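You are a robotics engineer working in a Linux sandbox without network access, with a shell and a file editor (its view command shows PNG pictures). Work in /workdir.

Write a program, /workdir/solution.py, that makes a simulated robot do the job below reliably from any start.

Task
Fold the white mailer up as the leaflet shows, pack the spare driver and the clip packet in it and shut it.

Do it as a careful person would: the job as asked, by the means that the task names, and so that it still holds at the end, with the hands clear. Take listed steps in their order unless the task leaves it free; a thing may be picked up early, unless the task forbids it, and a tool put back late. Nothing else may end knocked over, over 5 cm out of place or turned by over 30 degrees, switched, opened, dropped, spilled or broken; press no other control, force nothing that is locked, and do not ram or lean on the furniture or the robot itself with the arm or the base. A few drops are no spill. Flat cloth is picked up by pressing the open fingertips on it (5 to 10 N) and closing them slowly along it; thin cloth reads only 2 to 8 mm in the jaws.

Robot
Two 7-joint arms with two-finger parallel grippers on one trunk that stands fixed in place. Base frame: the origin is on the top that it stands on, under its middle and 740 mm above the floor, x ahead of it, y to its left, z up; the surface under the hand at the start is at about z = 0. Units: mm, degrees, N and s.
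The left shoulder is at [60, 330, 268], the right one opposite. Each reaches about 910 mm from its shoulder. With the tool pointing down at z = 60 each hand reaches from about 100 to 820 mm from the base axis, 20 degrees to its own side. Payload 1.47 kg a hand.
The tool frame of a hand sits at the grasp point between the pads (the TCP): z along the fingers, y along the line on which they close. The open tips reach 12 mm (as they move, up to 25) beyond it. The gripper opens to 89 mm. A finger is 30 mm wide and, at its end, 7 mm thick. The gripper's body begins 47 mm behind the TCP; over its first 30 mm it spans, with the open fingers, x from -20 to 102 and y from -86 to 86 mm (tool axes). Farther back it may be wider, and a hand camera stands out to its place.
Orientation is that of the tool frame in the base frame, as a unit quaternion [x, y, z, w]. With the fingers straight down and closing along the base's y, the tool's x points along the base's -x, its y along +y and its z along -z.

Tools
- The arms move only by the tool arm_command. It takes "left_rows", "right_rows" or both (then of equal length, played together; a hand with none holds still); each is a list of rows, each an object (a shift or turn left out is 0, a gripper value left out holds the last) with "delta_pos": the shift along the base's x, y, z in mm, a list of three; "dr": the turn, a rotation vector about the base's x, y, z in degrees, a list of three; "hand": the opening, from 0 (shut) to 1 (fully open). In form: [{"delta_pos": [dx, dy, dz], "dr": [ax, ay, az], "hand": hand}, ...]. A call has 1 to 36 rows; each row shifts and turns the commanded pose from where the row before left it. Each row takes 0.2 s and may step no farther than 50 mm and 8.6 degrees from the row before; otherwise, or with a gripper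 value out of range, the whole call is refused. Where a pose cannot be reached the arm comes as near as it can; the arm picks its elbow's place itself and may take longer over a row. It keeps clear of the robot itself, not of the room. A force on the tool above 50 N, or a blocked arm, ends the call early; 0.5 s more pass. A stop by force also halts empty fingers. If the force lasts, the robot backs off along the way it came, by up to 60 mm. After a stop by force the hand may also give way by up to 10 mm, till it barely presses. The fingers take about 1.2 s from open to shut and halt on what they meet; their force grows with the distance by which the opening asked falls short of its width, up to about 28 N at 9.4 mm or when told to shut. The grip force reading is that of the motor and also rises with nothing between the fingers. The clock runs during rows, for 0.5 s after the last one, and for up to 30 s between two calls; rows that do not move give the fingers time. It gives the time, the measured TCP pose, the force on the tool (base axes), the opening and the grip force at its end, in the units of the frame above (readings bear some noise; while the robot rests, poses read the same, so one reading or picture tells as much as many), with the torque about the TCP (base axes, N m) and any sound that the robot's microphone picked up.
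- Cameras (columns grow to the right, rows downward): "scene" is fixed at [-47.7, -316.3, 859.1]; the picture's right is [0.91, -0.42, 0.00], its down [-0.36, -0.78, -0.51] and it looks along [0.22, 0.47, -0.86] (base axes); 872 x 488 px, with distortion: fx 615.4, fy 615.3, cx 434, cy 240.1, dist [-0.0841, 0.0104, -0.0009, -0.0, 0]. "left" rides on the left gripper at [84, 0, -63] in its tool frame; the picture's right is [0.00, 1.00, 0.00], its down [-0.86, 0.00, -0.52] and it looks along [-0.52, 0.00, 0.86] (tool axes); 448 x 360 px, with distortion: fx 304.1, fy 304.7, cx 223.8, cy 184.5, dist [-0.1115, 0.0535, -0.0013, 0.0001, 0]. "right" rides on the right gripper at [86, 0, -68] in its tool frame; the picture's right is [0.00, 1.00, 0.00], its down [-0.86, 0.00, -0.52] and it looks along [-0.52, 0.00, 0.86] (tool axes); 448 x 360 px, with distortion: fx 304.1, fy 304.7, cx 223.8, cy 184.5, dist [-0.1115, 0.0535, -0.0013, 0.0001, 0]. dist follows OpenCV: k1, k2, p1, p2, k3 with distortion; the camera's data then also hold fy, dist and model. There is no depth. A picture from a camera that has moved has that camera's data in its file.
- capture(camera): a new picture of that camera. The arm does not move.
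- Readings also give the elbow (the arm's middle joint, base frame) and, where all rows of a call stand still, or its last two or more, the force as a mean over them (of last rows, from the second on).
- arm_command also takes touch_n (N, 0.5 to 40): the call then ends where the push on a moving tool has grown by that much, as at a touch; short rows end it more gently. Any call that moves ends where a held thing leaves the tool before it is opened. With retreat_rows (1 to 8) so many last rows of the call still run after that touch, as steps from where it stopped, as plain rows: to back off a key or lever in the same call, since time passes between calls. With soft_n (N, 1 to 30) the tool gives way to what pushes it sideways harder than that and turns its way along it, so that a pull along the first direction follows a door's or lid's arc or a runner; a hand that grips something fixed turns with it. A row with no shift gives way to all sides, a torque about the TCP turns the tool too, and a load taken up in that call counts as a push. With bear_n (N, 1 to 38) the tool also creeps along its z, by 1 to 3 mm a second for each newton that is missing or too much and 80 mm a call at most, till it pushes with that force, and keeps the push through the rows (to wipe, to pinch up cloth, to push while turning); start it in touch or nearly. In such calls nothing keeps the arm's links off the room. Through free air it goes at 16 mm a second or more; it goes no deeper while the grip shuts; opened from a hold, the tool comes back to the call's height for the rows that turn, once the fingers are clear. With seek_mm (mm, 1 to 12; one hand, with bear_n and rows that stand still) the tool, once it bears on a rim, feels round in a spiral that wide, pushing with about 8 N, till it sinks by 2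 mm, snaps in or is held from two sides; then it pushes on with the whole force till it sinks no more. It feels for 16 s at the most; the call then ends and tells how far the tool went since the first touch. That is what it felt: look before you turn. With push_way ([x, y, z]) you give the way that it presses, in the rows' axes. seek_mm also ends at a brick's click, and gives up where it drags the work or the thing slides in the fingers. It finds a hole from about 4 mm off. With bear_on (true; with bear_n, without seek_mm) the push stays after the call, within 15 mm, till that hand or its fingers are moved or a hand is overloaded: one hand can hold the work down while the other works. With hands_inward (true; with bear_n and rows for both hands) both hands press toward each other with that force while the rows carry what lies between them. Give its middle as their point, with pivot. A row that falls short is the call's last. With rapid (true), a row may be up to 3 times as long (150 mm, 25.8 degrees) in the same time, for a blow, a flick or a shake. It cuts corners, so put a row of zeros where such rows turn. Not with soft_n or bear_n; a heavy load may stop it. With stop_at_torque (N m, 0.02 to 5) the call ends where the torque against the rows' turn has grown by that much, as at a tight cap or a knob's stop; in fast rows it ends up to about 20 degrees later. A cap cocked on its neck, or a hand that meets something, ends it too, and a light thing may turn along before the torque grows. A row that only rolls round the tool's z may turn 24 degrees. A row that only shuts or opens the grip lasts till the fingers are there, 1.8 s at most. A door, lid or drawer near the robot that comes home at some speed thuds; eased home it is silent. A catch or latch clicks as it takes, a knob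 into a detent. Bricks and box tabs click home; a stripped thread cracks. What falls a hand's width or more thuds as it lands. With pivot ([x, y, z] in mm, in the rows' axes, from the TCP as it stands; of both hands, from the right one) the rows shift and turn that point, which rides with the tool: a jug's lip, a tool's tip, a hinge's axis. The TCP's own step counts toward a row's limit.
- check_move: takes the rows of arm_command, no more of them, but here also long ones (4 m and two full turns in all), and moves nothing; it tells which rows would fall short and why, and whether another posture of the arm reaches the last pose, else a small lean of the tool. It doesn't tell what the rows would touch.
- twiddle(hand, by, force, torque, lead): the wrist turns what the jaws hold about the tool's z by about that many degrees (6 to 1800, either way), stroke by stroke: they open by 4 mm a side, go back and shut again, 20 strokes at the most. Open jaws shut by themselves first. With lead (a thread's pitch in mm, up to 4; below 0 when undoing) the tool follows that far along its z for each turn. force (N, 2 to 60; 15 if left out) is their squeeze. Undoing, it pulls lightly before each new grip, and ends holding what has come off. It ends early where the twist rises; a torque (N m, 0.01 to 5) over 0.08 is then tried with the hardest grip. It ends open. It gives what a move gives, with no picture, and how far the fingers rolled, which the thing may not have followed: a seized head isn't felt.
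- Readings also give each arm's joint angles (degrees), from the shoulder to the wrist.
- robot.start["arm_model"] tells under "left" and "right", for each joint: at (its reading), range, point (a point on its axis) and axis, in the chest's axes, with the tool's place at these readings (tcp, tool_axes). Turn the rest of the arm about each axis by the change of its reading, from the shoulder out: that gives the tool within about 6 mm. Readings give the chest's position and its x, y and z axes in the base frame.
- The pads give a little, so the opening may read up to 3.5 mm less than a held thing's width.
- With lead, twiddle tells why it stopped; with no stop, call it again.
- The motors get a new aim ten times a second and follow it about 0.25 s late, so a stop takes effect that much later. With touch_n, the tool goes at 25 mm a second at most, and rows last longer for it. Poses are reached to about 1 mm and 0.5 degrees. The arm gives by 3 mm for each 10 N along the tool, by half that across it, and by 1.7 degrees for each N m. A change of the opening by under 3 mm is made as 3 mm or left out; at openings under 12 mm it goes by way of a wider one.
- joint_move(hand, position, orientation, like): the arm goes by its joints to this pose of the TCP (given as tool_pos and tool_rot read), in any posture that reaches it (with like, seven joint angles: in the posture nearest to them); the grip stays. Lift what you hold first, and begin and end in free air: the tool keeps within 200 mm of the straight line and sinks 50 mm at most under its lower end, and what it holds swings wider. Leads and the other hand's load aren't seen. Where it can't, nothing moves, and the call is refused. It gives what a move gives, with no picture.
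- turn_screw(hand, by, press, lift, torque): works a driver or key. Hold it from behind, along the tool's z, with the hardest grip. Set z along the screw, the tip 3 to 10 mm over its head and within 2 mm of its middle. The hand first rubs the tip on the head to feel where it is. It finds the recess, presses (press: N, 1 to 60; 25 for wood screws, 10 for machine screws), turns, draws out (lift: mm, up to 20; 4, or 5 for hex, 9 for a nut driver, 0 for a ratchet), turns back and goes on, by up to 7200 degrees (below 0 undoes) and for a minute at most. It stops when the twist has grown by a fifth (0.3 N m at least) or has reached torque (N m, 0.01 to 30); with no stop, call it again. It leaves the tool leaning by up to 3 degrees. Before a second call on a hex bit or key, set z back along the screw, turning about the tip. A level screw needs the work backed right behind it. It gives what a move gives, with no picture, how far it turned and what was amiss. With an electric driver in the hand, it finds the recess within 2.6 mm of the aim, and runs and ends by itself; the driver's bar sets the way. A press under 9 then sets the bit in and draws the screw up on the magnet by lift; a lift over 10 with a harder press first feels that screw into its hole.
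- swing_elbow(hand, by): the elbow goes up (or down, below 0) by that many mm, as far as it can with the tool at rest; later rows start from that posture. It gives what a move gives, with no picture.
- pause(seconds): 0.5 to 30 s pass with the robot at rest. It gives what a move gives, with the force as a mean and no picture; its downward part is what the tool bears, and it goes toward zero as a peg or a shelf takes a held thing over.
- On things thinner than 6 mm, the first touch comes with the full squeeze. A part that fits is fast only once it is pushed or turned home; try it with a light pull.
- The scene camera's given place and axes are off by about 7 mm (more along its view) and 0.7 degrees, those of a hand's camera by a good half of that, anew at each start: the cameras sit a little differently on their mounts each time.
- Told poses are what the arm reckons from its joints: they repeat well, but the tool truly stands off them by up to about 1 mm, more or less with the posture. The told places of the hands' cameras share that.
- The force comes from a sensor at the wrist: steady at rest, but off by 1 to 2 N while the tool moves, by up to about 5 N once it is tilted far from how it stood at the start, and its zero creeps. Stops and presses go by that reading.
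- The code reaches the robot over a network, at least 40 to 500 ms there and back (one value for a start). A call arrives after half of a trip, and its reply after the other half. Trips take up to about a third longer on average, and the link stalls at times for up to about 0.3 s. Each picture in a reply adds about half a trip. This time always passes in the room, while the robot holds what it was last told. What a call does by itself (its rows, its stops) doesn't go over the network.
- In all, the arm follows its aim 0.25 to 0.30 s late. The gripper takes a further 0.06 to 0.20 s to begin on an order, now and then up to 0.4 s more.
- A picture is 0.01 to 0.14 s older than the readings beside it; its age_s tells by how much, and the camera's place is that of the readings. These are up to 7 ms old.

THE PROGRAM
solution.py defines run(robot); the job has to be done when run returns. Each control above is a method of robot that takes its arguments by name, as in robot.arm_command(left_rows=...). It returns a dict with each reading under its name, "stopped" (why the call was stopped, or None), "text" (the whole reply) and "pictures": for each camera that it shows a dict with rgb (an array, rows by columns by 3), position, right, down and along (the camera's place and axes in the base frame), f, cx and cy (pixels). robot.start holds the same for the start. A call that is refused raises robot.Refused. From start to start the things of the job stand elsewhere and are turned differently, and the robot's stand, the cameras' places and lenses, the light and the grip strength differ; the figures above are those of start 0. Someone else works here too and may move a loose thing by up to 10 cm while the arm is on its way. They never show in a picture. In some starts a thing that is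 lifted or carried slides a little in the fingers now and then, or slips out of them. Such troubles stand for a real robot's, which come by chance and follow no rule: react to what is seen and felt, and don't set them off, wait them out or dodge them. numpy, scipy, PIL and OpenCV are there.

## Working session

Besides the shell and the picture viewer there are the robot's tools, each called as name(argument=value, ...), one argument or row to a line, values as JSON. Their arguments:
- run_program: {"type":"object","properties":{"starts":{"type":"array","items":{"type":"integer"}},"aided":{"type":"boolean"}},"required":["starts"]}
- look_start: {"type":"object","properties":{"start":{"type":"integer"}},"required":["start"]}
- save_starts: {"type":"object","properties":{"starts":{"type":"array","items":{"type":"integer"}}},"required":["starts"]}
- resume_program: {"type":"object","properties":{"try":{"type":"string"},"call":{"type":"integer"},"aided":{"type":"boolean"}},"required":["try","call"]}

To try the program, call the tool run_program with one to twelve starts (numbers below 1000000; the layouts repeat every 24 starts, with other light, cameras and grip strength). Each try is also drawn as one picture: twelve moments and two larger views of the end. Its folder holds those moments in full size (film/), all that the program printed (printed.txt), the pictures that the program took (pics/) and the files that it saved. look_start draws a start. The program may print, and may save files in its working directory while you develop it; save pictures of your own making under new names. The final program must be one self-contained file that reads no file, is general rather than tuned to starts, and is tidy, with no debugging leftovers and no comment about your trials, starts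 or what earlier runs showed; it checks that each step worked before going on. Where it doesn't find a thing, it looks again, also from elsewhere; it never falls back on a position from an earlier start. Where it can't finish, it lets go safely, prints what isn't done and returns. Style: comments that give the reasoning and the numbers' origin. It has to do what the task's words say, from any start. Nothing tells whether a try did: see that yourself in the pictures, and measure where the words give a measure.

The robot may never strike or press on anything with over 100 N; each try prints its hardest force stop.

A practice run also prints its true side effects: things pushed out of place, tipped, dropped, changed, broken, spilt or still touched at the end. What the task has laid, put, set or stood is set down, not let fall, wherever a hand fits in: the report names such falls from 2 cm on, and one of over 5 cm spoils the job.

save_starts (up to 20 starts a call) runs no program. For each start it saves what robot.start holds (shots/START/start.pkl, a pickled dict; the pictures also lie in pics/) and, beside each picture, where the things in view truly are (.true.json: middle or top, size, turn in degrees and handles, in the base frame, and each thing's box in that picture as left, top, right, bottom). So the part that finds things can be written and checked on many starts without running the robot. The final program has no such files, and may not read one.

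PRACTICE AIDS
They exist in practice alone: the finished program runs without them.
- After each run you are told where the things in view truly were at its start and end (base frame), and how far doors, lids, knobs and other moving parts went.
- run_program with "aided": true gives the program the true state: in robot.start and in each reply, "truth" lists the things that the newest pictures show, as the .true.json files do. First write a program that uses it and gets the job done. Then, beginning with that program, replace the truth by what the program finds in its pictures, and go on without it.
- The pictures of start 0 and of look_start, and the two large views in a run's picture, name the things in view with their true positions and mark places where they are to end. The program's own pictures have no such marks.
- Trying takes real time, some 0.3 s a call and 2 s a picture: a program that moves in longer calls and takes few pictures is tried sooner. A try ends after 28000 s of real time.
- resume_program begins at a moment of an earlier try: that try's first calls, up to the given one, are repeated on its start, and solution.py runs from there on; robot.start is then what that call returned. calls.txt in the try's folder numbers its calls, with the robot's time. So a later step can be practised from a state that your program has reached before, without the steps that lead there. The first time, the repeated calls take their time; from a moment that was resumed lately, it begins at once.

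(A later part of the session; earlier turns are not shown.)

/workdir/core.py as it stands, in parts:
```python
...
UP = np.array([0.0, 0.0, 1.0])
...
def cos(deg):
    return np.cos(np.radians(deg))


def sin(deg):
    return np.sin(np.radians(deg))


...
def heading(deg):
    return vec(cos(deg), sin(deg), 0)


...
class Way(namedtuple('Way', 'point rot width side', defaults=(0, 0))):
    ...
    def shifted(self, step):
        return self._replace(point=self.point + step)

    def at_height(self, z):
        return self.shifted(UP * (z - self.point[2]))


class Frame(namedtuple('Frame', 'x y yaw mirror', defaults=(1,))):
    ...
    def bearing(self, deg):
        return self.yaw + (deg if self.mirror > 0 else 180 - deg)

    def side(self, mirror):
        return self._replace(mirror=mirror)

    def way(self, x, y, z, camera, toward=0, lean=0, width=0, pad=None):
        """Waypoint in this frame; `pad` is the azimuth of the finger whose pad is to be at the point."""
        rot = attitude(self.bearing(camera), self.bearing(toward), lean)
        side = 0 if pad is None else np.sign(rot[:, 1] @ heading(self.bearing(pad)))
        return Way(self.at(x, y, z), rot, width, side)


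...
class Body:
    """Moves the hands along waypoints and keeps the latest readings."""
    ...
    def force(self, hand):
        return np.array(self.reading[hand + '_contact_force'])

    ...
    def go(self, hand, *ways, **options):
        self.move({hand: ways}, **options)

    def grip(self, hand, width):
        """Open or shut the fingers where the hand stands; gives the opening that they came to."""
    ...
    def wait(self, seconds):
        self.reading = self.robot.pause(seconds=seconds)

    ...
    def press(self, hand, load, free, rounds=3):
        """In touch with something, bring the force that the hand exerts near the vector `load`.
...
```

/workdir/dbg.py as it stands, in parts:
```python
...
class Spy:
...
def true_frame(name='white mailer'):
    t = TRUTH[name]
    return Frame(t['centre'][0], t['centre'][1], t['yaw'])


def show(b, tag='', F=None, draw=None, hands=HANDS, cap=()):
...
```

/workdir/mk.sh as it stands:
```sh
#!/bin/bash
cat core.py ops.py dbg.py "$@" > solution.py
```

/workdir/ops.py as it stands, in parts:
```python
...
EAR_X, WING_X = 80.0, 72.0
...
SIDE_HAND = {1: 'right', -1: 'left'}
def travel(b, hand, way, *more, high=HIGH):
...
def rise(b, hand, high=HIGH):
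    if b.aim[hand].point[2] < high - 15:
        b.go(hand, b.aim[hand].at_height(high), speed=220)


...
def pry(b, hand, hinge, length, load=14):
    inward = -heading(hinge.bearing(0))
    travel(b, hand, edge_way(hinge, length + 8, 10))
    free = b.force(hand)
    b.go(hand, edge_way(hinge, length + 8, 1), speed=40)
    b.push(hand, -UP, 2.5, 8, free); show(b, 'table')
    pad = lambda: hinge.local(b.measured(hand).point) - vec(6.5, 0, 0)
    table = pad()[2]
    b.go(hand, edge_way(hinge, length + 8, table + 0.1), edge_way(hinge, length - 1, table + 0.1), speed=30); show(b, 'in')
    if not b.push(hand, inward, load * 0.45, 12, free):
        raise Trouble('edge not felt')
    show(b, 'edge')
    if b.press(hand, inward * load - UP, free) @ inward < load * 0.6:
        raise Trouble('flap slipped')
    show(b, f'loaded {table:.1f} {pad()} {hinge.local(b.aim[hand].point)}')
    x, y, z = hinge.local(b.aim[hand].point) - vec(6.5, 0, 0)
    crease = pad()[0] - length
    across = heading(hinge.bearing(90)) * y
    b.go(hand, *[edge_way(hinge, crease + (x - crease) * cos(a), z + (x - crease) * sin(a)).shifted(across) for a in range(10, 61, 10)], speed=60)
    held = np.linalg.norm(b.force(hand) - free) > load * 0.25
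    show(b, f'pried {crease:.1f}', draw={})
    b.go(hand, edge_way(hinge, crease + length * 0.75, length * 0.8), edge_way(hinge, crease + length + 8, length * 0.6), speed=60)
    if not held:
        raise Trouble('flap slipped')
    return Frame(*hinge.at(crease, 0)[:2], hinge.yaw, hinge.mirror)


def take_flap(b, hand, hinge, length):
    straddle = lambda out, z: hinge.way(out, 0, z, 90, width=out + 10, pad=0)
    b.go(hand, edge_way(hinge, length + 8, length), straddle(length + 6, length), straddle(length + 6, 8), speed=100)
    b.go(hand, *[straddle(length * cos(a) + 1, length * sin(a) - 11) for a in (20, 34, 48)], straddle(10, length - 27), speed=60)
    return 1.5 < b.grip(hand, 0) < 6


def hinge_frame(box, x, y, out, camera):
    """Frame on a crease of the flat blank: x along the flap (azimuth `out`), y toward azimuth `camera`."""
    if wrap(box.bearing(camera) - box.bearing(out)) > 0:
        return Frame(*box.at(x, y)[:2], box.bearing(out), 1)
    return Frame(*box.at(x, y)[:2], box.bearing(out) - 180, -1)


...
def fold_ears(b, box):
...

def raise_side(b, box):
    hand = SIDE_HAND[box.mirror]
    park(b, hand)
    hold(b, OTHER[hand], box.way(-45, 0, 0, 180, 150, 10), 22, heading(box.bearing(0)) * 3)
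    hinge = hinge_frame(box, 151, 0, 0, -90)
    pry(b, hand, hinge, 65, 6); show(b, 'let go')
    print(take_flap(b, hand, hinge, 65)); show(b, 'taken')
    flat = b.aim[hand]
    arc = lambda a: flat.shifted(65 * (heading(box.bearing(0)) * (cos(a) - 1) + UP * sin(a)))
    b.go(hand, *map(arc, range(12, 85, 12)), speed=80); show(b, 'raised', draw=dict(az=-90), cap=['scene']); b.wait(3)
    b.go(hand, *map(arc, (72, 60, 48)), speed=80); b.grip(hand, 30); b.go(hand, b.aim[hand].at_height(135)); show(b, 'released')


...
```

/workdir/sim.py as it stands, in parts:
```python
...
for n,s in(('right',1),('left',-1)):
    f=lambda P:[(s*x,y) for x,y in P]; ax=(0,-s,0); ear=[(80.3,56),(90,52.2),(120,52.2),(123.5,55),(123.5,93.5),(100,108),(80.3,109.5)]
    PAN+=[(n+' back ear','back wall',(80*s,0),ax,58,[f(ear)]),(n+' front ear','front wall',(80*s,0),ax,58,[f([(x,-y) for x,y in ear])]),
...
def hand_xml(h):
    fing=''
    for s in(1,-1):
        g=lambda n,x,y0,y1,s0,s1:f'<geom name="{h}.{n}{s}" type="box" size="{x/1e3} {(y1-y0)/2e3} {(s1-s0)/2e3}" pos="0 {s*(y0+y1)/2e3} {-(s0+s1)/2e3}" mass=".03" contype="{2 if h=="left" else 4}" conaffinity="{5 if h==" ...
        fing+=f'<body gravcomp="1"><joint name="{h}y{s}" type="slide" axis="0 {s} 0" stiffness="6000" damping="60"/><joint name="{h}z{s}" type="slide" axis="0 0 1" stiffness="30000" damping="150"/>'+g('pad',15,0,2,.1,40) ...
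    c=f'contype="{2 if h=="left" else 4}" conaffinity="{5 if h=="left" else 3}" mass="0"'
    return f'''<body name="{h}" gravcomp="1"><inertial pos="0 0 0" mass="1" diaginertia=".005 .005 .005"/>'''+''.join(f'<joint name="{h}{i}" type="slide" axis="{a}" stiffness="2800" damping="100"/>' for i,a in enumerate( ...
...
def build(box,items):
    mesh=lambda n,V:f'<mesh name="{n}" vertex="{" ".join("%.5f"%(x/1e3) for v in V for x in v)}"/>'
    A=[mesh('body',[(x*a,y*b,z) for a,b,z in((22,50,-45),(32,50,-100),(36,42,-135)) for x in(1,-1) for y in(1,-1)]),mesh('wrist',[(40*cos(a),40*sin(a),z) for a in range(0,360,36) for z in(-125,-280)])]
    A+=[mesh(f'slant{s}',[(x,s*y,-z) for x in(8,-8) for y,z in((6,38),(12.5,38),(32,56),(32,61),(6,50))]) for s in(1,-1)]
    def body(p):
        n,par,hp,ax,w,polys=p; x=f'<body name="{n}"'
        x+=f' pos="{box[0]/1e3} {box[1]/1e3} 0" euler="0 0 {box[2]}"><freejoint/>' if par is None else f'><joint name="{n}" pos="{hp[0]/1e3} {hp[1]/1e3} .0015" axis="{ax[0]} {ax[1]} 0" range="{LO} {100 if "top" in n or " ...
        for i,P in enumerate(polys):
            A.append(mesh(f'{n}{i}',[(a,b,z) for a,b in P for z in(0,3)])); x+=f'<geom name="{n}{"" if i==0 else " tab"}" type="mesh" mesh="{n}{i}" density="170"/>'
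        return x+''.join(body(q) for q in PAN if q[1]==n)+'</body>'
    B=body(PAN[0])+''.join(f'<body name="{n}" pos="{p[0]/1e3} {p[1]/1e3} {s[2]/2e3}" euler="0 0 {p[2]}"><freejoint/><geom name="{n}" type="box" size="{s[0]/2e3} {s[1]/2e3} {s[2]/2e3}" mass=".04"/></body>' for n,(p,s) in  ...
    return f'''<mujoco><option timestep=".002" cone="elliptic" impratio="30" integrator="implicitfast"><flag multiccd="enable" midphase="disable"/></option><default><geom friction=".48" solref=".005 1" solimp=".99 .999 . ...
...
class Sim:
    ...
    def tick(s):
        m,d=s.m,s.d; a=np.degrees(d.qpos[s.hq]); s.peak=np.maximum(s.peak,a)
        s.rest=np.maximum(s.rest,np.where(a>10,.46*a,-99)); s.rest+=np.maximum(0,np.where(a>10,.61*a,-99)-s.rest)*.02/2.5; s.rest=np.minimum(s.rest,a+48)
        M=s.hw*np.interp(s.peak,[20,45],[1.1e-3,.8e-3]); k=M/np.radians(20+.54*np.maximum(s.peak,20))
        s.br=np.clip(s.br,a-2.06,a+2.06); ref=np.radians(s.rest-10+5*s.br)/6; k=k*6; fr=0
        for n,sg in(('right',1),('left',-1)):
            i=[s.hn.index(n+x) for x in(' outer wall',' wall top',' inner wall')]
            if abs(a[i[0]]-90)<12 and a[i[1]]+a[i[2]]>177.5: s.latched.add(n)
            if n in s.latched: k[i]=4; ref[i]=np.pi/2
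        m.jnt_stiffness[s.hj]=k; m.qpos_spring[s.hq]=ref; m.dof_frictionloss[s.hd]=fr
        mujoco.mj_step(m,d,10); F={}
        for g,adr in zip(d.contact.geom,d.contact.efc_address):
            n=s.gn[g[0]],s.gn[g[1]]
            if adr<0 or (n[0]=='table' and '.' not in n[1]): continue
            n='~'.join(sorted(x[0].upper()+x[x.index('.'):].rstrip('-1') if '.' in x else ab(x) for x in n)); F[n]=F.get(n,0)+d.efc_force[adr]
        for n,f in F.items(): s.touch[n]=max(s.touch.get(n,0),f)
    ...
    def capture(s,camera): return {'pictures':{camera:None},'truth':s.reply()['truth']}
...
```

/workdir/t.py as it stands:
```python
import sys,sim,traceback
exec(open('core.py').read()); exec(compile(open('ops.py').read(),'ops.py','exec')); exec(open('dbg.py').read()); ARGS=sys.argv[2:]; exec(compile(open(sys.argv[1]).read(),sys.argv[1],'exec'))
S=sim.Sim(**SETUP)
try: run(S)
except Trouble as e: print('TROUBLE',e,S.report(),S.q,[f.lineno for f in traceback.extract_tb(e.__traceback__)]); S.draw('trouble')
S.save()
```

View /workdir/pics/m.png

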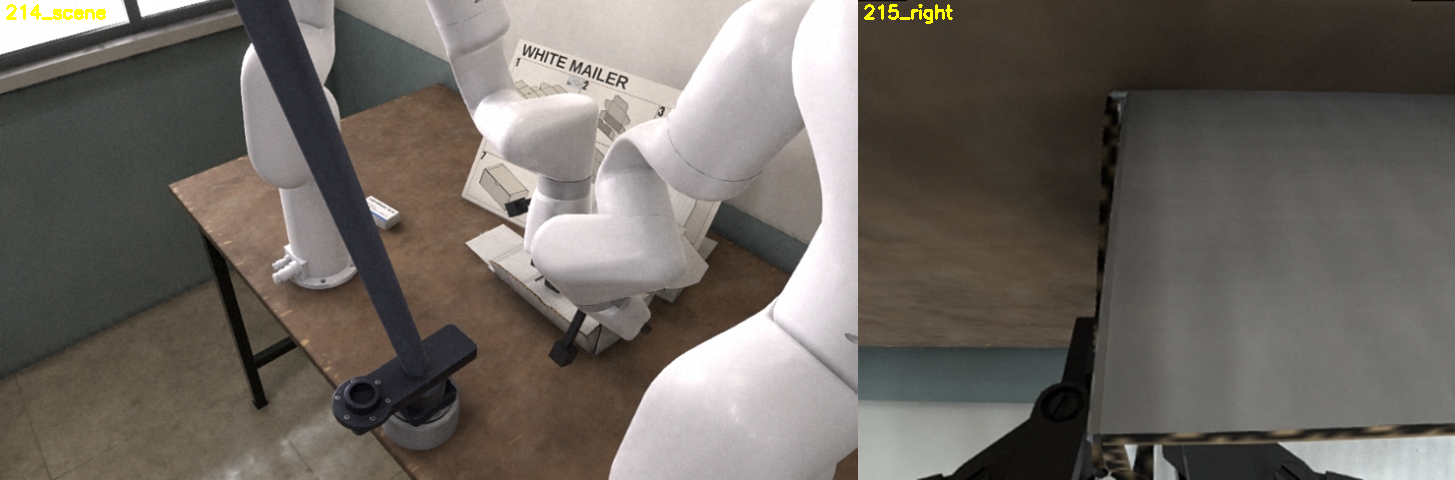

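```bash
cd /workdir && cat > e12.py <<'E'
def run(robot):
    b=Body(Spy(robot)); h='right'; b.robot.capture(camera='scene'); box=true_frame()
    b.grip(h,14)
    b.go(h,box.way(80,26,27,-90,-90,38,14),speed=40)
    b.grip(h,11.5)
    for i in range(10):
        b.go(h,b.aim[h].shifted(-UP*2.5)); show(b,i,hands=[h])
        if b.force(h)[2]>30: break
    b.grip(h,0)
    show(b,'pressed',cap=['scene'])
    b.grip(h,40); show(b,'open'); b.go(h,b.aim[h].at_height(110)); show(b,'up',cap=['scene'])
E
./mk.sh e12.py
```

```text
(no output)
```

resume_program(
  try="029_start24",
  call=157,
  aided=true,
)

```text
start 24: the program ran to its end; ended at 299 s after 13 calls; force stops 0; side effects: spares box is still touched; picture: runs/031_start24/film.png
truly, at the start (base frame, mm): white mailer middle [70.0, 152.0, 2.0], turned -85.0 degrees; spare driver middle [203.0, 370.0, 11.0], turned -82.0 degrees; clip packet middle [217.0, -117.0, 9.0], turned -59.0 degrees; leaflet middle [486.0, 128.0, 133.0], turned -81.0 degrees; white mailer tuck flap middle [304.0, 173.0, 2.0], turned to -0.0 degrees (shut 90.0, open 0.0); white mailer right lid wing middle [237.0, 72.0, 2.0], turned to 0.0 degrees (shut 90.0, open 0.0); white mailer lid middle [229.0, 167.0, 2.0], turned to -0.0 degrees (shut 90.0, open 0.0)
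truly, at the end (base frame, mm): white mailer middle [305.0, -2.0, 2.0], turned -92.0 degrees; spare driver middle [203.0, 370.0, 11.0], turned -82.0 degrees; white mailer inside top [309.0, -2.0, 3.0], turned -92.0 degrees; white mailer right inner wall middle [301.0, -94.0, 67.0], turned to 72.7 degrees (shut 90.0, open 0.0); white mailer left outer wall middle [310.0, 113.0, 2.0], turned to 0.3 degrees (shut 90.0, open 0.0); white mailer back wall middle [368.0, -4.0, 30.0], turned to 63.8 degrees (shut 90.0, open 0.0); white mailer left back ear middle [372.0, 97.0, 28.0], turned to -1.2 degrees (shut 90.0, open 0.0); white mailer front wall middle [243.0, 1.0, 30.0], turned to 65.0 degrees (shut 90.0, open 0.0); white mailer left front ear middle [248.0, 102.0, 29.0], turned to -0.0 degrees (shut 90.0, open 0.0); white mailer right wall top middle [300.0, -124.0, 55.0], turned to 38.9 degrees (shut 90.0, open 0.0); white mailer right lid wing middle [399.0, -101.0, 100.0], turned to -1.3 degrees (shut 90.0, open 0.0); white mailer right front ear middle [260.0, -82.0, 38.0], turned to 83.5 degrees (shut 90.0, open 0.0); white mailer left wall top middle [311.0, 148.0, 2.0], turned to -0.8 degrees (shut 90.0, open 0.0); white mailer right outer wall middle [301.0, -105.0, 26.0], turned to 51.9 degrees (shut 90.0, open 0.0); white mailer lid middle [403.0, -6.0, 101.0], turned to 0.0 degrees (shut 90.0, open 0.0); white mailer left inner wall middle [313.0, 182.0, 2.0], turned to 0.7 degrees (shut 90.0, open 0.0)
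truly, parts that move: white mailer tuck flap turns from 90 (shut) to 0 (open) degrees: -0 at the start, -0 to 4.7 on the way, 4.7 at the end; white mailer right lid wing turns from 90 (shut) to 0 (open) degrees: 0 at the start, -1.3 to 0 on the way, -1.3 at the end; white mailer lid turns from 90 (shut) to 0 (open) degrees: -0 at the start, -0 to -0 on the way, 0 at the end; white mailer right inner wall turns from 90 (shut) to 0 (open) degrees: 124.1 at the start, 72.7 to 124.1 on the way, 72.7 at the end; white mailer right wall top turns from 90 (shut) to 0 (open) degrees: 53.2 at the start, 38.9 to 70.5 on the way, 38.9 at the end; white mailer right outer wall turns from 90 (shut) to 0 (open) degrees: 90.5 at the start, 51.9 to 90.5 on the way, 51.9 at the end; white mailer right front ear turns from 90 (shut) to 0 (open) degrees: 89.9 at the start, 83.5 to 89.9 on the way, 83.5 at the end; white mailer left outer wall turns from 90 (shut) to 0 (open) degrees: 0.2 at the start, 0.2 to 0.3 on the way, 0.3 at the end
0 [#5 291s/17] box(305 -1 -93) bw=64 fw=65 rfe=89 riw=115 row=90 rwt=60 R(79 24 29)f(2.7 -3.1 16.6)w13
1 [#6 292s/19] box(305 -1 -93) bw=64 fw=65 rfe=89 riw=105 row=89 rwt=70 R(79 24 27)f(3.6 -3.5 19.7)w13
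   ! stopped in row 1 (right hand): the held thing left the tool; the commanded pose is now the measured one
2 [#8 294s/25] box(305 -1 -92) bw=64 fw=65 rfe=90 riw=107 row=90 rwt=69 R(79 23 27)f(7.4 -5.1 31.2)w13
pressed [#9 295s/27] box(305 -1 -92) bw=64 fw=65 rfe=89 riw=109 row=90 rwt=70 L(-45 0 5)f(-0.2 -1.2 3.5)w0 R(81 23 27)f(9.8 -5.8 34.0)w10
open [#11 298s/35] box(305 -2 -92) bw=64 fw=65 rbe=90 rfe=90 riw=99 row=90 rwt=63 L(-45 1 5)f(0.5 -0.2 3.0)w0 R(80 22 29)f(-0.2 -0.5 4.1)w40
up [#12 299s/37] box(305 -2 -92) bw=64 fw=65 rbe=84 rfe=84 riw=73 row=52 rwt=39 L(-45 1 5)f(0.8 0.4 2.8)w0 R(79 23 109)f(-0.6 -0.2 0.8)w39
```

```bash
cd /workdir && for r in 021 022 023 024; do echo $r; grep -h "bw=1[2-9]" runs/$r*/printed.txt | cut -c1-190; done; grep -h "fw=1[2-9]" runs/0*/printed.txt | cut -c1-190 | tail -5
```

```text
021
022
023
140 [#52 114s/182] box(297 2 -90) bw=120 l=36 tf=-5 L(-28 -95 88)f(-0.2 1.0 0.5)w84 R(189 1 4)f(0.7 -0.6 10.2)w0
150 [#53 115s/184] box(297 2 -90) bw=130 l=36 tf=-5 L(-28 -109 70)f(0.2 0.7 0.5)w84 R(189 1 4)f(0.7 -0.6 10.3)w0
160 [#54 116s/185] box(297 2 -90) bw=136 l=43 tf=-5 L(-28 -118 49)f(-0.4 1.2 1.4)w84 R(189 1 4)f(1.0 -0.6 10.3)w0
pressed [#55 122s/194] box(297 2 -90) bw=136 l=43 rbe=-2 tf=-5 L(-28 -119 49)f(-0.7 0.5 1.4)w84 R(189 1 4)f(0.8 -0.6 10.1)w0
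024
128 [#2 98s/172] box(293 1 -89) bw=125 l=4 riw=2 row=-3 tf=-26 L(-26 -52 159)f(-0.3 1.9 -0.4)w3 R(188 1 4)f(1.0 -2.0 10.6)w0
136 [#3 98s/174] box(291 1 -89) bw=132 l=4 riw=2 row=-3 tf=-30 L(-26 -70 143)f(0.2 2.8 -0.7)w3 R(188 3 4)f(0.8 -2.1 11.0)w0
141 [#4 99s/176] box(291 1 -88) bw=135 l=6 row=-2 tf=-32 L(-27 -80 133)f(1.2 3.2 -0.4)w3 R(188 -0 4)f(0.3 -2.4 10.9)w0
held [#5 120s/213] box(291 2 -88) bw=136 l=6 row=-2 tf=-32 L(-26 -80 133)f(0.9 2.8 -0.3)w3 R(189 -0 4)f(0.0 -2.5 11.0)w0
pressed [#33 178s/80] box(304 1 -93) bw=70 fw=128 tf=5? L(-31 -36 29)f(0.9 -1.3 2.1)w0 R(170 -2 2)f(0.7 -1.8 26.0)w64
```

```bash
cd /workdir && python3 - <<'E'
s=open('sim.py').read()
s=s.replace("(123.5,93.5),(100,108)","(123.5,94.5),(100,109.5)").replace('{100 if "top" in n or "inner" in n else 180}','180').replace("a[i[1]]+a[i[2]]>177.5:","a[i[1]]+a[i[2]]>177.5 and a[i[1]]>80:").replace("((22,50,-45)","((22,50,-42)").replace('friction="1" mass','friction=".7" mass')
open('sim.py','w').write(s)
s=open('ops.py').read()
i=s.index('def raise_side')
s=s[:i]+'''def stand_walls(b, box):
    hand = SIDE_HAND[box.mirror]
    at = lambda y, z, width=40: box.way(EAR_X + 1, y, z, -90, width=width)
    travel(b, hand, at(0, 85), at(0, 10))
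    free = b.force(hand)
    for s in (-1, 1):
        b.go(hand, at(s * 32, 36), speed=80); b.grip(hand, 0); show(b, 'ear')
        b.go(hand, at(s * 22, 28, 0), at(s * 15, 17, 0), speed=40); show(b, 'drawn'); b.wait(1)
        b.grip(hand, 30); show(b, 'open')
    b.go(hand, at(0, 24, 30)); b.grip(hand, 0); show(b, 'both', draw=dict(az=200))
    for i in range(7):
        b.go(hand, b.aim[hand].shifted(-UP * 4), speed=30); show(b, i, hands=[hand])
        if b.force(hand)[2] > 30: break
    b.press(hand, -UP * 15, free); show(b, 'stand', draw=dict(az=200), cap=['scene'])


def raise_side(b, box):
    hand = SIDE_HAND[box.mirror]
    hinge = hinge_frame(box, 151, 0, 0, -90)
    pry(b, hand, hinge, 65, 6); show(b, 'let go')
    print(take_flap(b, hand, hinge, 65)); show(b, 'taken')
    flat = b.aim[hand]
    arc = lambda a: flat.shifted(65 * (heading(box.bearing(0)) * (cos(a) - 1) + UP * sin(a)))
    b.go(hand, *map(arc, range(12, 85, 12)), speed=80); b.wait(2)
    b.go(hand, *map(arc, (72, 60, 48)), speed=80); b.grip(hand, 30); b.go(hand, b.aim[hand].at_height(135)); show(b, 'released')


def roll_side(b, box):
    hand = SIDE_HAND[box.mirror]
    at = lambda x, z, width=30, lean=0: box.way(x, -4, z, -90, 0, lean, width, pad=180)
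    arc = lambda a, *more: (round(90 + 84 * cos(a)), round(84 * sin(a)), *more)
    free = b.force(hand)
    for ps in (((180, 135), (180, 60), arc(45), arc(58), arc(70), arc(82)), (arc(94, 34, 4), arc(108, 44, 8), arc(122, 54, 12)), ((42, 56, 52, 12), (48, 42, 42, 8),), ((58, 32, 30, 3), (66, 28, 22, 0),)):
        b.go(hand, *[at(*p) for p in ps], speed=80); show(b, ps[-1], draw=dict(az=-90), hands=[hand])
    b.go(hand, box.way(80, -4, 28, -90, width=15)); show(b, 'closed')
    b.go(hand, box.way(80, 26, 30, -90, -90, 32, 15), speed=40); b.grip(hand, 11); show(b, 'leant', draw={})
    for i in range(10):
        b.go(hand, b.aim[hand].shifted(-UP * 3)); show(b, i, hands=[hand])
        if b.force(hand)[2] > 28 or 'click' in b.reading['text']: break
    b.grip(hand, 0); show(b, 'squeezed', cap=['scene'])
    b.grip(hand, 40); show(b, 'open'); b.go(hand, box.way(80, -4, 60, -90, width=40), box.way(80, -4, 110, -90, width=40)); show(b, 'up', cap=['scene', hand])
'''
s=s.replace("; show(b, 'table')","").replace("; show(b, 'in')","").replace("    show(b, 'edge')\n","")
open('ops.py','w').write(s)
E
cat > e11.py <<'E'
SETUP=dict(k=0,box=(304,0,-93),items=[(203,370,0),(270,-450,0)],angles={'bw':(63,136),'fw':(65,128),'rbe':(87,150),'rfe':(84,147)})
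def run(robot):
    b=Body(Spy(robot)); rise(b,'left'); rise(b,'right')
    fold_ears(b,true_frame().side(-1)); stand_walls(b,true_frame().side(-1))
    raise_side(b,true_frame()); roll_side(b,true_frame())
    b.grip('left',40); rise(b,'left'); b.wait(3); show(b,'free',cap=['scene'])
E
python3 t.py e11.py | cut -c1-250 | tail -n +11
```

```text
ear [#22 43s/7] box(304 -0 -93) bw=63 fw=66 lbe=86 lfe=90 llw=-3 l=-2 rbe=88 rfe=85 L(-80 -32 35)f(2.0 0.4 -0.3)w2 R(170 -5 2)f(0.1 0.0 29.2)w60
       L.pad~lfe:57 R.finger~riw:29
drawn [#23 44s/8] box(306 -0 -94) bw=63 fw=85 lbe=86 lfe=89 llw=-3 l=-2 rbe=88 rfe=85 L(-80 -19 24)f(1.1 -0.5 19.3)w3 R(170 -4 2)f(0.1 0.4 29.1)w60
       L.pad~lfe:59 R.finger~riw:29
open [#25 46s/8] box(306 -0 -94) bw=63 fw=77 lbe=86 lfe=84 llw=-3 l=-2 rbe=88 rfe=85 L(-81 -18 17)f(0.0 -0.0 0.0)w30 R(170 -4 2)f(0.1 0.4 29.1)w60
       L.pad~lfe:57 R.finger~riw:29
ear [#27 49s/8] box(306 -0 -94) bw=64 fw=77 lbe=91 lfe=84 llw=-3 l=-2 rbe=88 rfe=85 row=-2 L(-80 28 35)f(3.2 -1.5 -0.7)w3 R(170 -4 2)f(-0.2 0.3 29.1)w60
       L.pad~lbe:59 R.finger~riw:30
drawn [#28 50s/9] box(305 0 -93) bw=85 fw=77 lbe=90 lfe=84 llw=-3 l=-9 rbe=88 rfe=85 L(-80 13 23)f(1.5 -2.2 18.2)w3 R(170 -6 2)f(-0.6 0.1 29.1)w60
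       L.block~l:1.8 L.pad~lbe:60 R.finger~riw:30
open [#30 52s/9] box(305 0 -93) bw=78 fw=77 lbe=86 lfe=84 llw=-3 l=-10 rbe=88 rfe=85 L(-81 14 17)f(-0.0 0.0 0.0)w30 R(170 -6 2)f(-0.7 0.1 29.1)w60
       L.block~l:2 L.block~llw:0.1 L.pad~lbe:59 R.finger~riw:29
both [#32 54s/10] box(305 0 -93) bw=78 fw=77 lbe=90 lfe=90 llw=-3 l=-10 rbe=88 rfe=85 L(-81 -1 24)f(0.6 -0.1 -0.1)w3 R(170 -6 2)f(-0.6 0.1 29.1)w60
       L.pad~lbe:28 L.pad~lfe:33 R.finger~riw:29
0 [#33 54s/10] box(305 0 -93) bw=78 fw=77 lbe=90 lfe=90 llw=-3 l=-10 rbe=88 rfe=85 L(-81 -1 23)f(0.5 -0.1 9.0)w3
       L.pad~lbe:29 L.pad~lfe:33 R.finger~riw:29
1 [#34 55s/10] box(305 0 -93) bw=78 fw=77 lbe=90 lfe=90 llw=-3 l=-10 rbe=88 rfe=85 L(-81 -1 23)f(0.5 0.0 18.8)w3
       L.pad~lbe:33 L.pad~lfe:33 R.finger~riw:29
2 [#35 56s/11] box(305 0 -93) bw=81 fw=79 lbe=90 lfe=90 llw=-3 l=-10 rbe=88 rfe=85 L(-81 -1 21)f(0.6 1.3 23.6)w3
       L.pad~lbe:28 L.pad~lfe:41 R.finger~riw:29
3 [#36 56s/11] box(305 0 -93) bw=83 fw=81 lbe=90 lfe=90 llw=-3 l=-10 rbe=88 rfe=85 L(-81 -1 18)f(0.7 0.4 26.4)w3
       L.pad~lbe:28 L.pad~lfe:39 R.finger~riw:29
4 [#37 57s/11] box(305 0 -93) bw=87 fw=84 lbe=90 lfe=90 llw=-3 l=-10 rbe=88 rfe=85 L(-81 -1 13)f(0.7 0.1 25.5)w3
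       L.pad~lbe:55 L.pad~lfe:38 R.finger~riw:30
5 [#38 57s/12] box(305 0 -93) bw=91 fw=86 lbe=90 lfe=90 llw=-3 l=-12 rbe=88 rfe=85 L(-81 -2 6)f(1.0 -1.6 15.9)w3
       L.block~l:1.4 L.pad~lbe:34 L.pad~lfe:54 R.finger~riw:29
6 [#39 58s/12] box(305 0 -93) bw=92 fw=87 lbe=90 lfe=90 llw=-3 l=-14 rbe=88 rfe=85 L(-81 -2 5)f(1.0 -1.7 23.7)w3
       L.block~l:2 L.pad~lbe:42 L.pad~lfe:35 R.finger~riw:29 b~lbe:3 b~rbe:1.3
stand [#40 59s/12] box(305 0 -93) bw=92 fw=88 lbe=90 lfe=90 llw=-3 l=-14 rbe=88 rfe=85 L(-80 -2 5)f(0.3 -0.1 15.7)w3 R(170 -6 2)f(-0.6 0.1 29.1)w60
       L.block~l:2 L.pad~lbe:42 L.pad~lfe:34 R.finger~riw:29 b~lbe:5 b~rbe:2
loaded 0.0 [62.3 -0.   0.1] [66.9 -0.  -0.2] [#52 70s/15] box(305 0 -93) bw=92 fw=88 lbe=90 lfe=90 llw=-3 l=-15 rbe=88 rfe=85 L(-80 -2 4)f(0.3 -0.0 13.7)w3 R(220 0 0)f(5.2 -0.0 0.8)w0
       L.block~l:3 L.pad~lbe:46 L.pad~lfe:40 R.finger~riw:17 R.finger~riwt:5 R.finger~t:4 b~lbe:5 b~rbe:2
pried -2.7 [#53 71s/16] box(305 2 -93) bw=92 fw=88 lbe=90 lfe=90 llw=-3 l=-14 rbe=88 rfe=85 riw=45 rwt=14 L(-80 -1 4)f(-2.8 0.0 13.4)w3 R(190 0 56)f(4.0 0.1 4.6)w0
       L.block~l:1.6 L.pad~lbe:45 L.pad~lfe:25 R.finger~riwt:10 b~lbe:5 b~rbe:2
let go [#54 73s/16] box(305 2 -93) bw=92 fw=88 lbe=90 lfe=90 llw=-3 l=-14 rbe=88 rfe=85 riw=22 rwt=8 L(-80 -1 4)f(-2.7 0.0 13.2)w3 R(230 0 39)f(-0.0 -0.0 -0.0)w0
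       L.block~l:1.4 L.pad~lbe:44 L.pad~lfe:24 R.finger~riwt:6 b~lbe:5 b~rbe:2
True
taken [#57 80s/17] box(305 2 -93) bw=92 fw=89 lbe=90 lfe=90 llw=-3 l=-14 rbe=88 rfe=85 riw=78 rwt=11 L(-80 -1 3)f(-2.6 0.0 12.2)w3 R(153 0 39)f(0.8 0.0 0.7)w3
       L.block~l:2 L.pad~lbe:45 L.pad~lfe:38 R.pad~riw:31 R.pad~riwt:25 b~lbe:6 b~rbe:2
released [#62 87s/20] box(305 2 -93) bw=92 fw=89 lbe=90 lfe=90 llw=-3 l=-15 rbe=89 rfe=85 riw=36 row=42 rwt=3 L(-79 -1 3)f(-2.2 0.0 11.3)w3 R(131 0 135)f(0.0 -0.0 -0.0)w30
       L.block~l:3 L.block~llw:0.1 L.pad~lbe:45 L.pad~lfe:40 R.pad~riw:32 R.pad~riwt:39 b~lbe:5 b~rbe:3 rbe~row:1.8 rfe~row:0.3
(102, 83) [#63 90s/22] box(305 1 -93) bw=92 fw=89 lbe=90 lfe=90 llw=-3 l=-15 rbe=89 rfe=88 riw=50 row=72 rwt=4 R(116 -4 83)f(0.8 0.1 0.5)w30
       L.block~l:2.0 L.pad~lbe:44 L.pad~lfe:35 R.finger~riw:1.2 R.rib~riw:1.1 R.slant~riwt:2 b~lbe:5 b~rbe:2 rfe~row:0.2
(45, 71, 54, 12) [#64 92s/22] box(305 1 -93) bw=92 fw=89 lbe=90 lfe=90 llw=-3 l=-15 rbe=90 rfe=89 riw=82 row=89 rwt=10 R(71 -4 66)f(0.6 0.1 1.8)w54
       L.block~l:2 L.pad~lbe:45 L.pad~lfe:40 R.finger~riw:3 R.pad~riw:3 b~lbe:5 b~rbe:1.9 rbe~row:1.0 rfe~row:0.3 rlw~rwt:6
(48, 42, 42, 8) [#65 93s/23] box(305 1 -93) bw=92 fw=89 lbe=90 lfe=90 llw=-3 l=-14 rbe=90 rfe=89 riw=119 row=89 rwt=12 R(68 -4 40)f(-0.3 0.0 2.2)w42
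       L.block~l:2 L.pad~lbe:47 L.pad~lfe:25 R.pad~riw:7 bw~riw:12 b~lbe:1.6 b~rbe:1.5 l~riw:9 rbe~row:0.2 rfe~row:0.3 riw~rlw:5 rlw~rwt:5
(66, 28, 22, 0) [#66 94s/24] box(305 1 -93) bw=92 fw=89 lbe=90 lfe=90 llw=-3 l=-13 rbe=90 rfe=90 riw=140 row=90 rwt=16 R(74 -4 30)f(-6.2 0.0 4.3)w23
       L.block~l:1.3 L.pad~lbe:45 L.pad~lfe:39 R.pad~riw:11 R.pad~row:7 bw~riw:9 rbe~riw:17 rbe~row:0.7 rfe~riw:35 rfe~row:7 rlw~rwt:24
closed [#67 95s/25] box(305 0 -93) bw=92 fw=89 lbe=90 lfe=90 llw=-3 l=-13 rbe=90 rfe=90 riw=138 row=90 rwt=25 L(-80 -1 3)f(1.1 0.2 11.1)w3 R(76 -4 28)f(-5.9 0.1 1.3)w18
       L.block~l:0.6 L.pad~lbe:44 L.pad~lfe:39 R.pad~riw:19 R.pad~row:15 bw~riw:6 rbe~riw:32 rbe~row:12 rfe~riw:63 rfe~row:19 rlw~rwt:35
leant [#69 96s/25] box(313 -0 -88) bw=92 fw=89 lbe=92 lfe=89 llw=-3 l=-13 rbe=90 rfe=90 riw=130 rlw=-3 row=91 rwt=43 L(-80 -1 3)f(2.3 3.6 10.5)w4 R(80 9 31)f(0.4 -4.0 1.7)w14
       L.block~l:0.3 L.block~llw:0.9 L.pad~lbe:42 L.pad~lfe:41 R.pad~riw:11 R.pad~row:11 bw~riw:3 rbe~riw:26 rbe~row:23 rfe~riw:39 rfe~row:30 rlw~rwt:29
0 [#70 97s/26] box(313 -0 -88) bw=92 fw=89 lbe=92 lfe=89 llw=-3 l=-13 rbe=90 rfe=90 riw=127 rlw=-3 row=90 rwt=48 R(80 10 30)f(1.0 -2.8 8.0)w14
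       L.block~llw:1.0 L.pad~lbe:22 L.pad~lfe:38 R.pad~riw:9 R.pad~row:10 bw~riw:2 rbe~riw:20 rbe~row:24 rfe~riw:22 rfe~row:24 rlw~rwt:1.7
1 [#71 98s/26] box(313 0 -88) bw=92 fw=89 lbe=92 lfe=89 llw=-3 l=-13 rbe=90 rfe=90 riw=125 rlw=-3 row=90 rwt=52 R(80 11 27)f(1.5 -1.3 9.4)w13
       L.block~llw:1.0 L.pad~lbe:23 L.pad~lfe:37 R.pad~riw:8 R.pad~row:9 bw~riw:3 rbe~riw:19 rbe~row:22 rfe~riw:20 rfe~row:19 rlw~rwt:1.3
2 [#72 98s/26] box(313 0 -88) bw=92 fw=89 lbe=92 lfe=89 llw=-3 l=-13 rbe=90 rfe=90 riw=124 rlw=-3 row=90 rwt=54 R(80 11 24)f(1.6 -0.7 9.2)w13
       L.block~llw:0.9 L.pad~lbe:24 L.pad~lfe:37 R.body~rwt:4 R.pad~riw:7 R.pad~row:9 bw~riw:3 rbe~riw:17 rbe~row:21 rfe~riw:15 rfe~row:17 rlw~rwt:1.1
3 [#73 99s/27] box(313 0 -88) bw=92 fw=89 lbe=92 lfe=89 llw=-3 l=-13 rbe=90 rfe=90 riw=122 rlw=-3 row=90 rwt=56 R(80 11 24)f(1.5 -0.9 16.4)w13
       L.block~llw:0.6 L.pad~lbe:24 L.pad~lfe:36 R.body~rwt:8 R.pad~riw:6 R.pad~row:8 bw~riw:6 rbe~riw:14 rbe~row:17 rfe~riw:12 rfe~row:15 rlw~rwt:0.7
4 [#74 99s/27] box(313 0 -88) bw=92 fw=89 lbe=92 lfe=89 llw=-3 l=-13 rbe=90 rfe=90 riw=119 rlw=-3 row=90 rwt=60 R(80 10 23)f(1.5 -1.2 23.1)w13
       L.block~llw:0.6 L.finger~b:4 L.pad~lbe:24 L.pad~lfe:37 R.body~rwt:15 R.pad~riw:4 R.pad~row:9 bw~riw:6 rbe~riw:12 rbe~row:14 rfe~riw:10 rfe~row:12 rlw~rwt:0.2
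5 [#75 100s/27] box(313 0 -88) bw=92 fw=89 lbe=92 lfe=89 llw=-3 l=-13 rbe=90 rfe=90 riw=107 rlw=-3 row=90 rwt=73 R(80 10 22)f(1.2 -1.4 27.5)w13
       L.block~llw:0.6 L.finger~b:4 L.pad~lbe:23 L.pad~lfe:37 R.body~rwt:22 R.pad~riw:3 R.pad~row:11 bw~riw:6 rbe~riw:8 rbe~row:9 rfe~riw:6 rfe~row:6
6 [#76 101s/27] box(313 0 -88) bw=91 fw=89 lbe=92 lfe=89 llw=-3 l=-13 rbe=90 rfe=90 riw=92 rlw=-3 row=90 rwt=88 R(80 10 20)f(1.6 -1.6 31.1)w13
       L.block~llw:0.5 L.finger~b:6 L.finger~low:0.8 L.pad~lbe:24 L.pad~lfe:39 R.body~rwt:30 R.pad~riw:4 R.pad~row:12 bw~riw:5 bw~rwt:132 rbe~riw:1.9 rbe~row:0.2 rfe~riw:1.2 rfe~row:0.4
squeezed [#77 101s/27] box(313 0 -88) bw=91 fw=89 lbe=92 lfe=89 llw=-3 l=-13 rbe=90 rfe=90 riw=93 rlw=-3 row=90 rwt=88 L(-80 -1 3)f(2.1 3.3 9.7)w4 R(80 10 20)f(1.1 -1.5 30.6)w12
       L.block~llw:0.6 L.finger~b:6 L.finger~low:2 L.pad~lbe:24 L.pad~lfe:37 R.body~rwt:41 R.pad~riw:22 R.pad~row:35 bw~riw:0.4 bw~rwt:143 rbe~riw:6 rbe~row:0.9 rfe~riw:5 rfe~row:0.9
open [#78 103s/28] box(313 0 -88) bw=91 fw=89 lbe=92 lfe=89 llw=-3 l=-13 rbe=90 rfe=90 riw=90 rlw=-3 row=90 rwt=87 L(-80 -1 3)f(2.0 3.1 9.8)w4 R(81 10 21)f(2.7 -1.4 31.1)w40
       L.block~llw:0.6 L.finger~b:6 L.finger~low:2 L.pad~lbe:24 L.pad~lfe:36 R.body~rwt:32 R.pad~riw:19 R.pad~row:30 bw~riw:0.6 bw~rwt:136 rbe~riw:5 rbe~row:0.7 rfe~riw:4 rfe~row:0.7
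up [#79 104s/28] box(306 0 -93) bw=91 fw=89 lbe=90 lfe=90 llw=-3 l=-13 rbe=90 rfe=90 riw=90 rlw=-3 row=89 rwt=86 L(-80 -2 3)f(0.5 0.8 9.8)w3 R(78 -5 110)f(0.0 -0.0 -0.0)w40
       L.block~l:0.7 L.block~llw:0.8 L.finger~b:20 L.finger~low:15 L.pad~lbe:47 L.pad~lfe:37 R.body~rwt:26 bw~riw:0.5 bw~rwt:93 rbe~riw:3 rbe~row:0.3 rfe~riw:2 rfe~row:0.5
free [#82 110s/29] box(306 0 -93) bw=91 fw=89 lbe=86 lfe=84 llw=-3 l=-12 rbe=90 rfe=89 riw=90 rlw=-3 row=89 rwt=86 R(78 -5 110)f(0.0 -0.0 -0.0)w40
       L.block~l:0.6 L.finger~b:10 L.finger~low:9 L.pad~lbe:36 L.pad~lfe:13 bw~riw:0.4 bw~rwt:57 rbe~riw:4 rbe~row:0.3 rfe~riw:3 rfe~row:0.6
```

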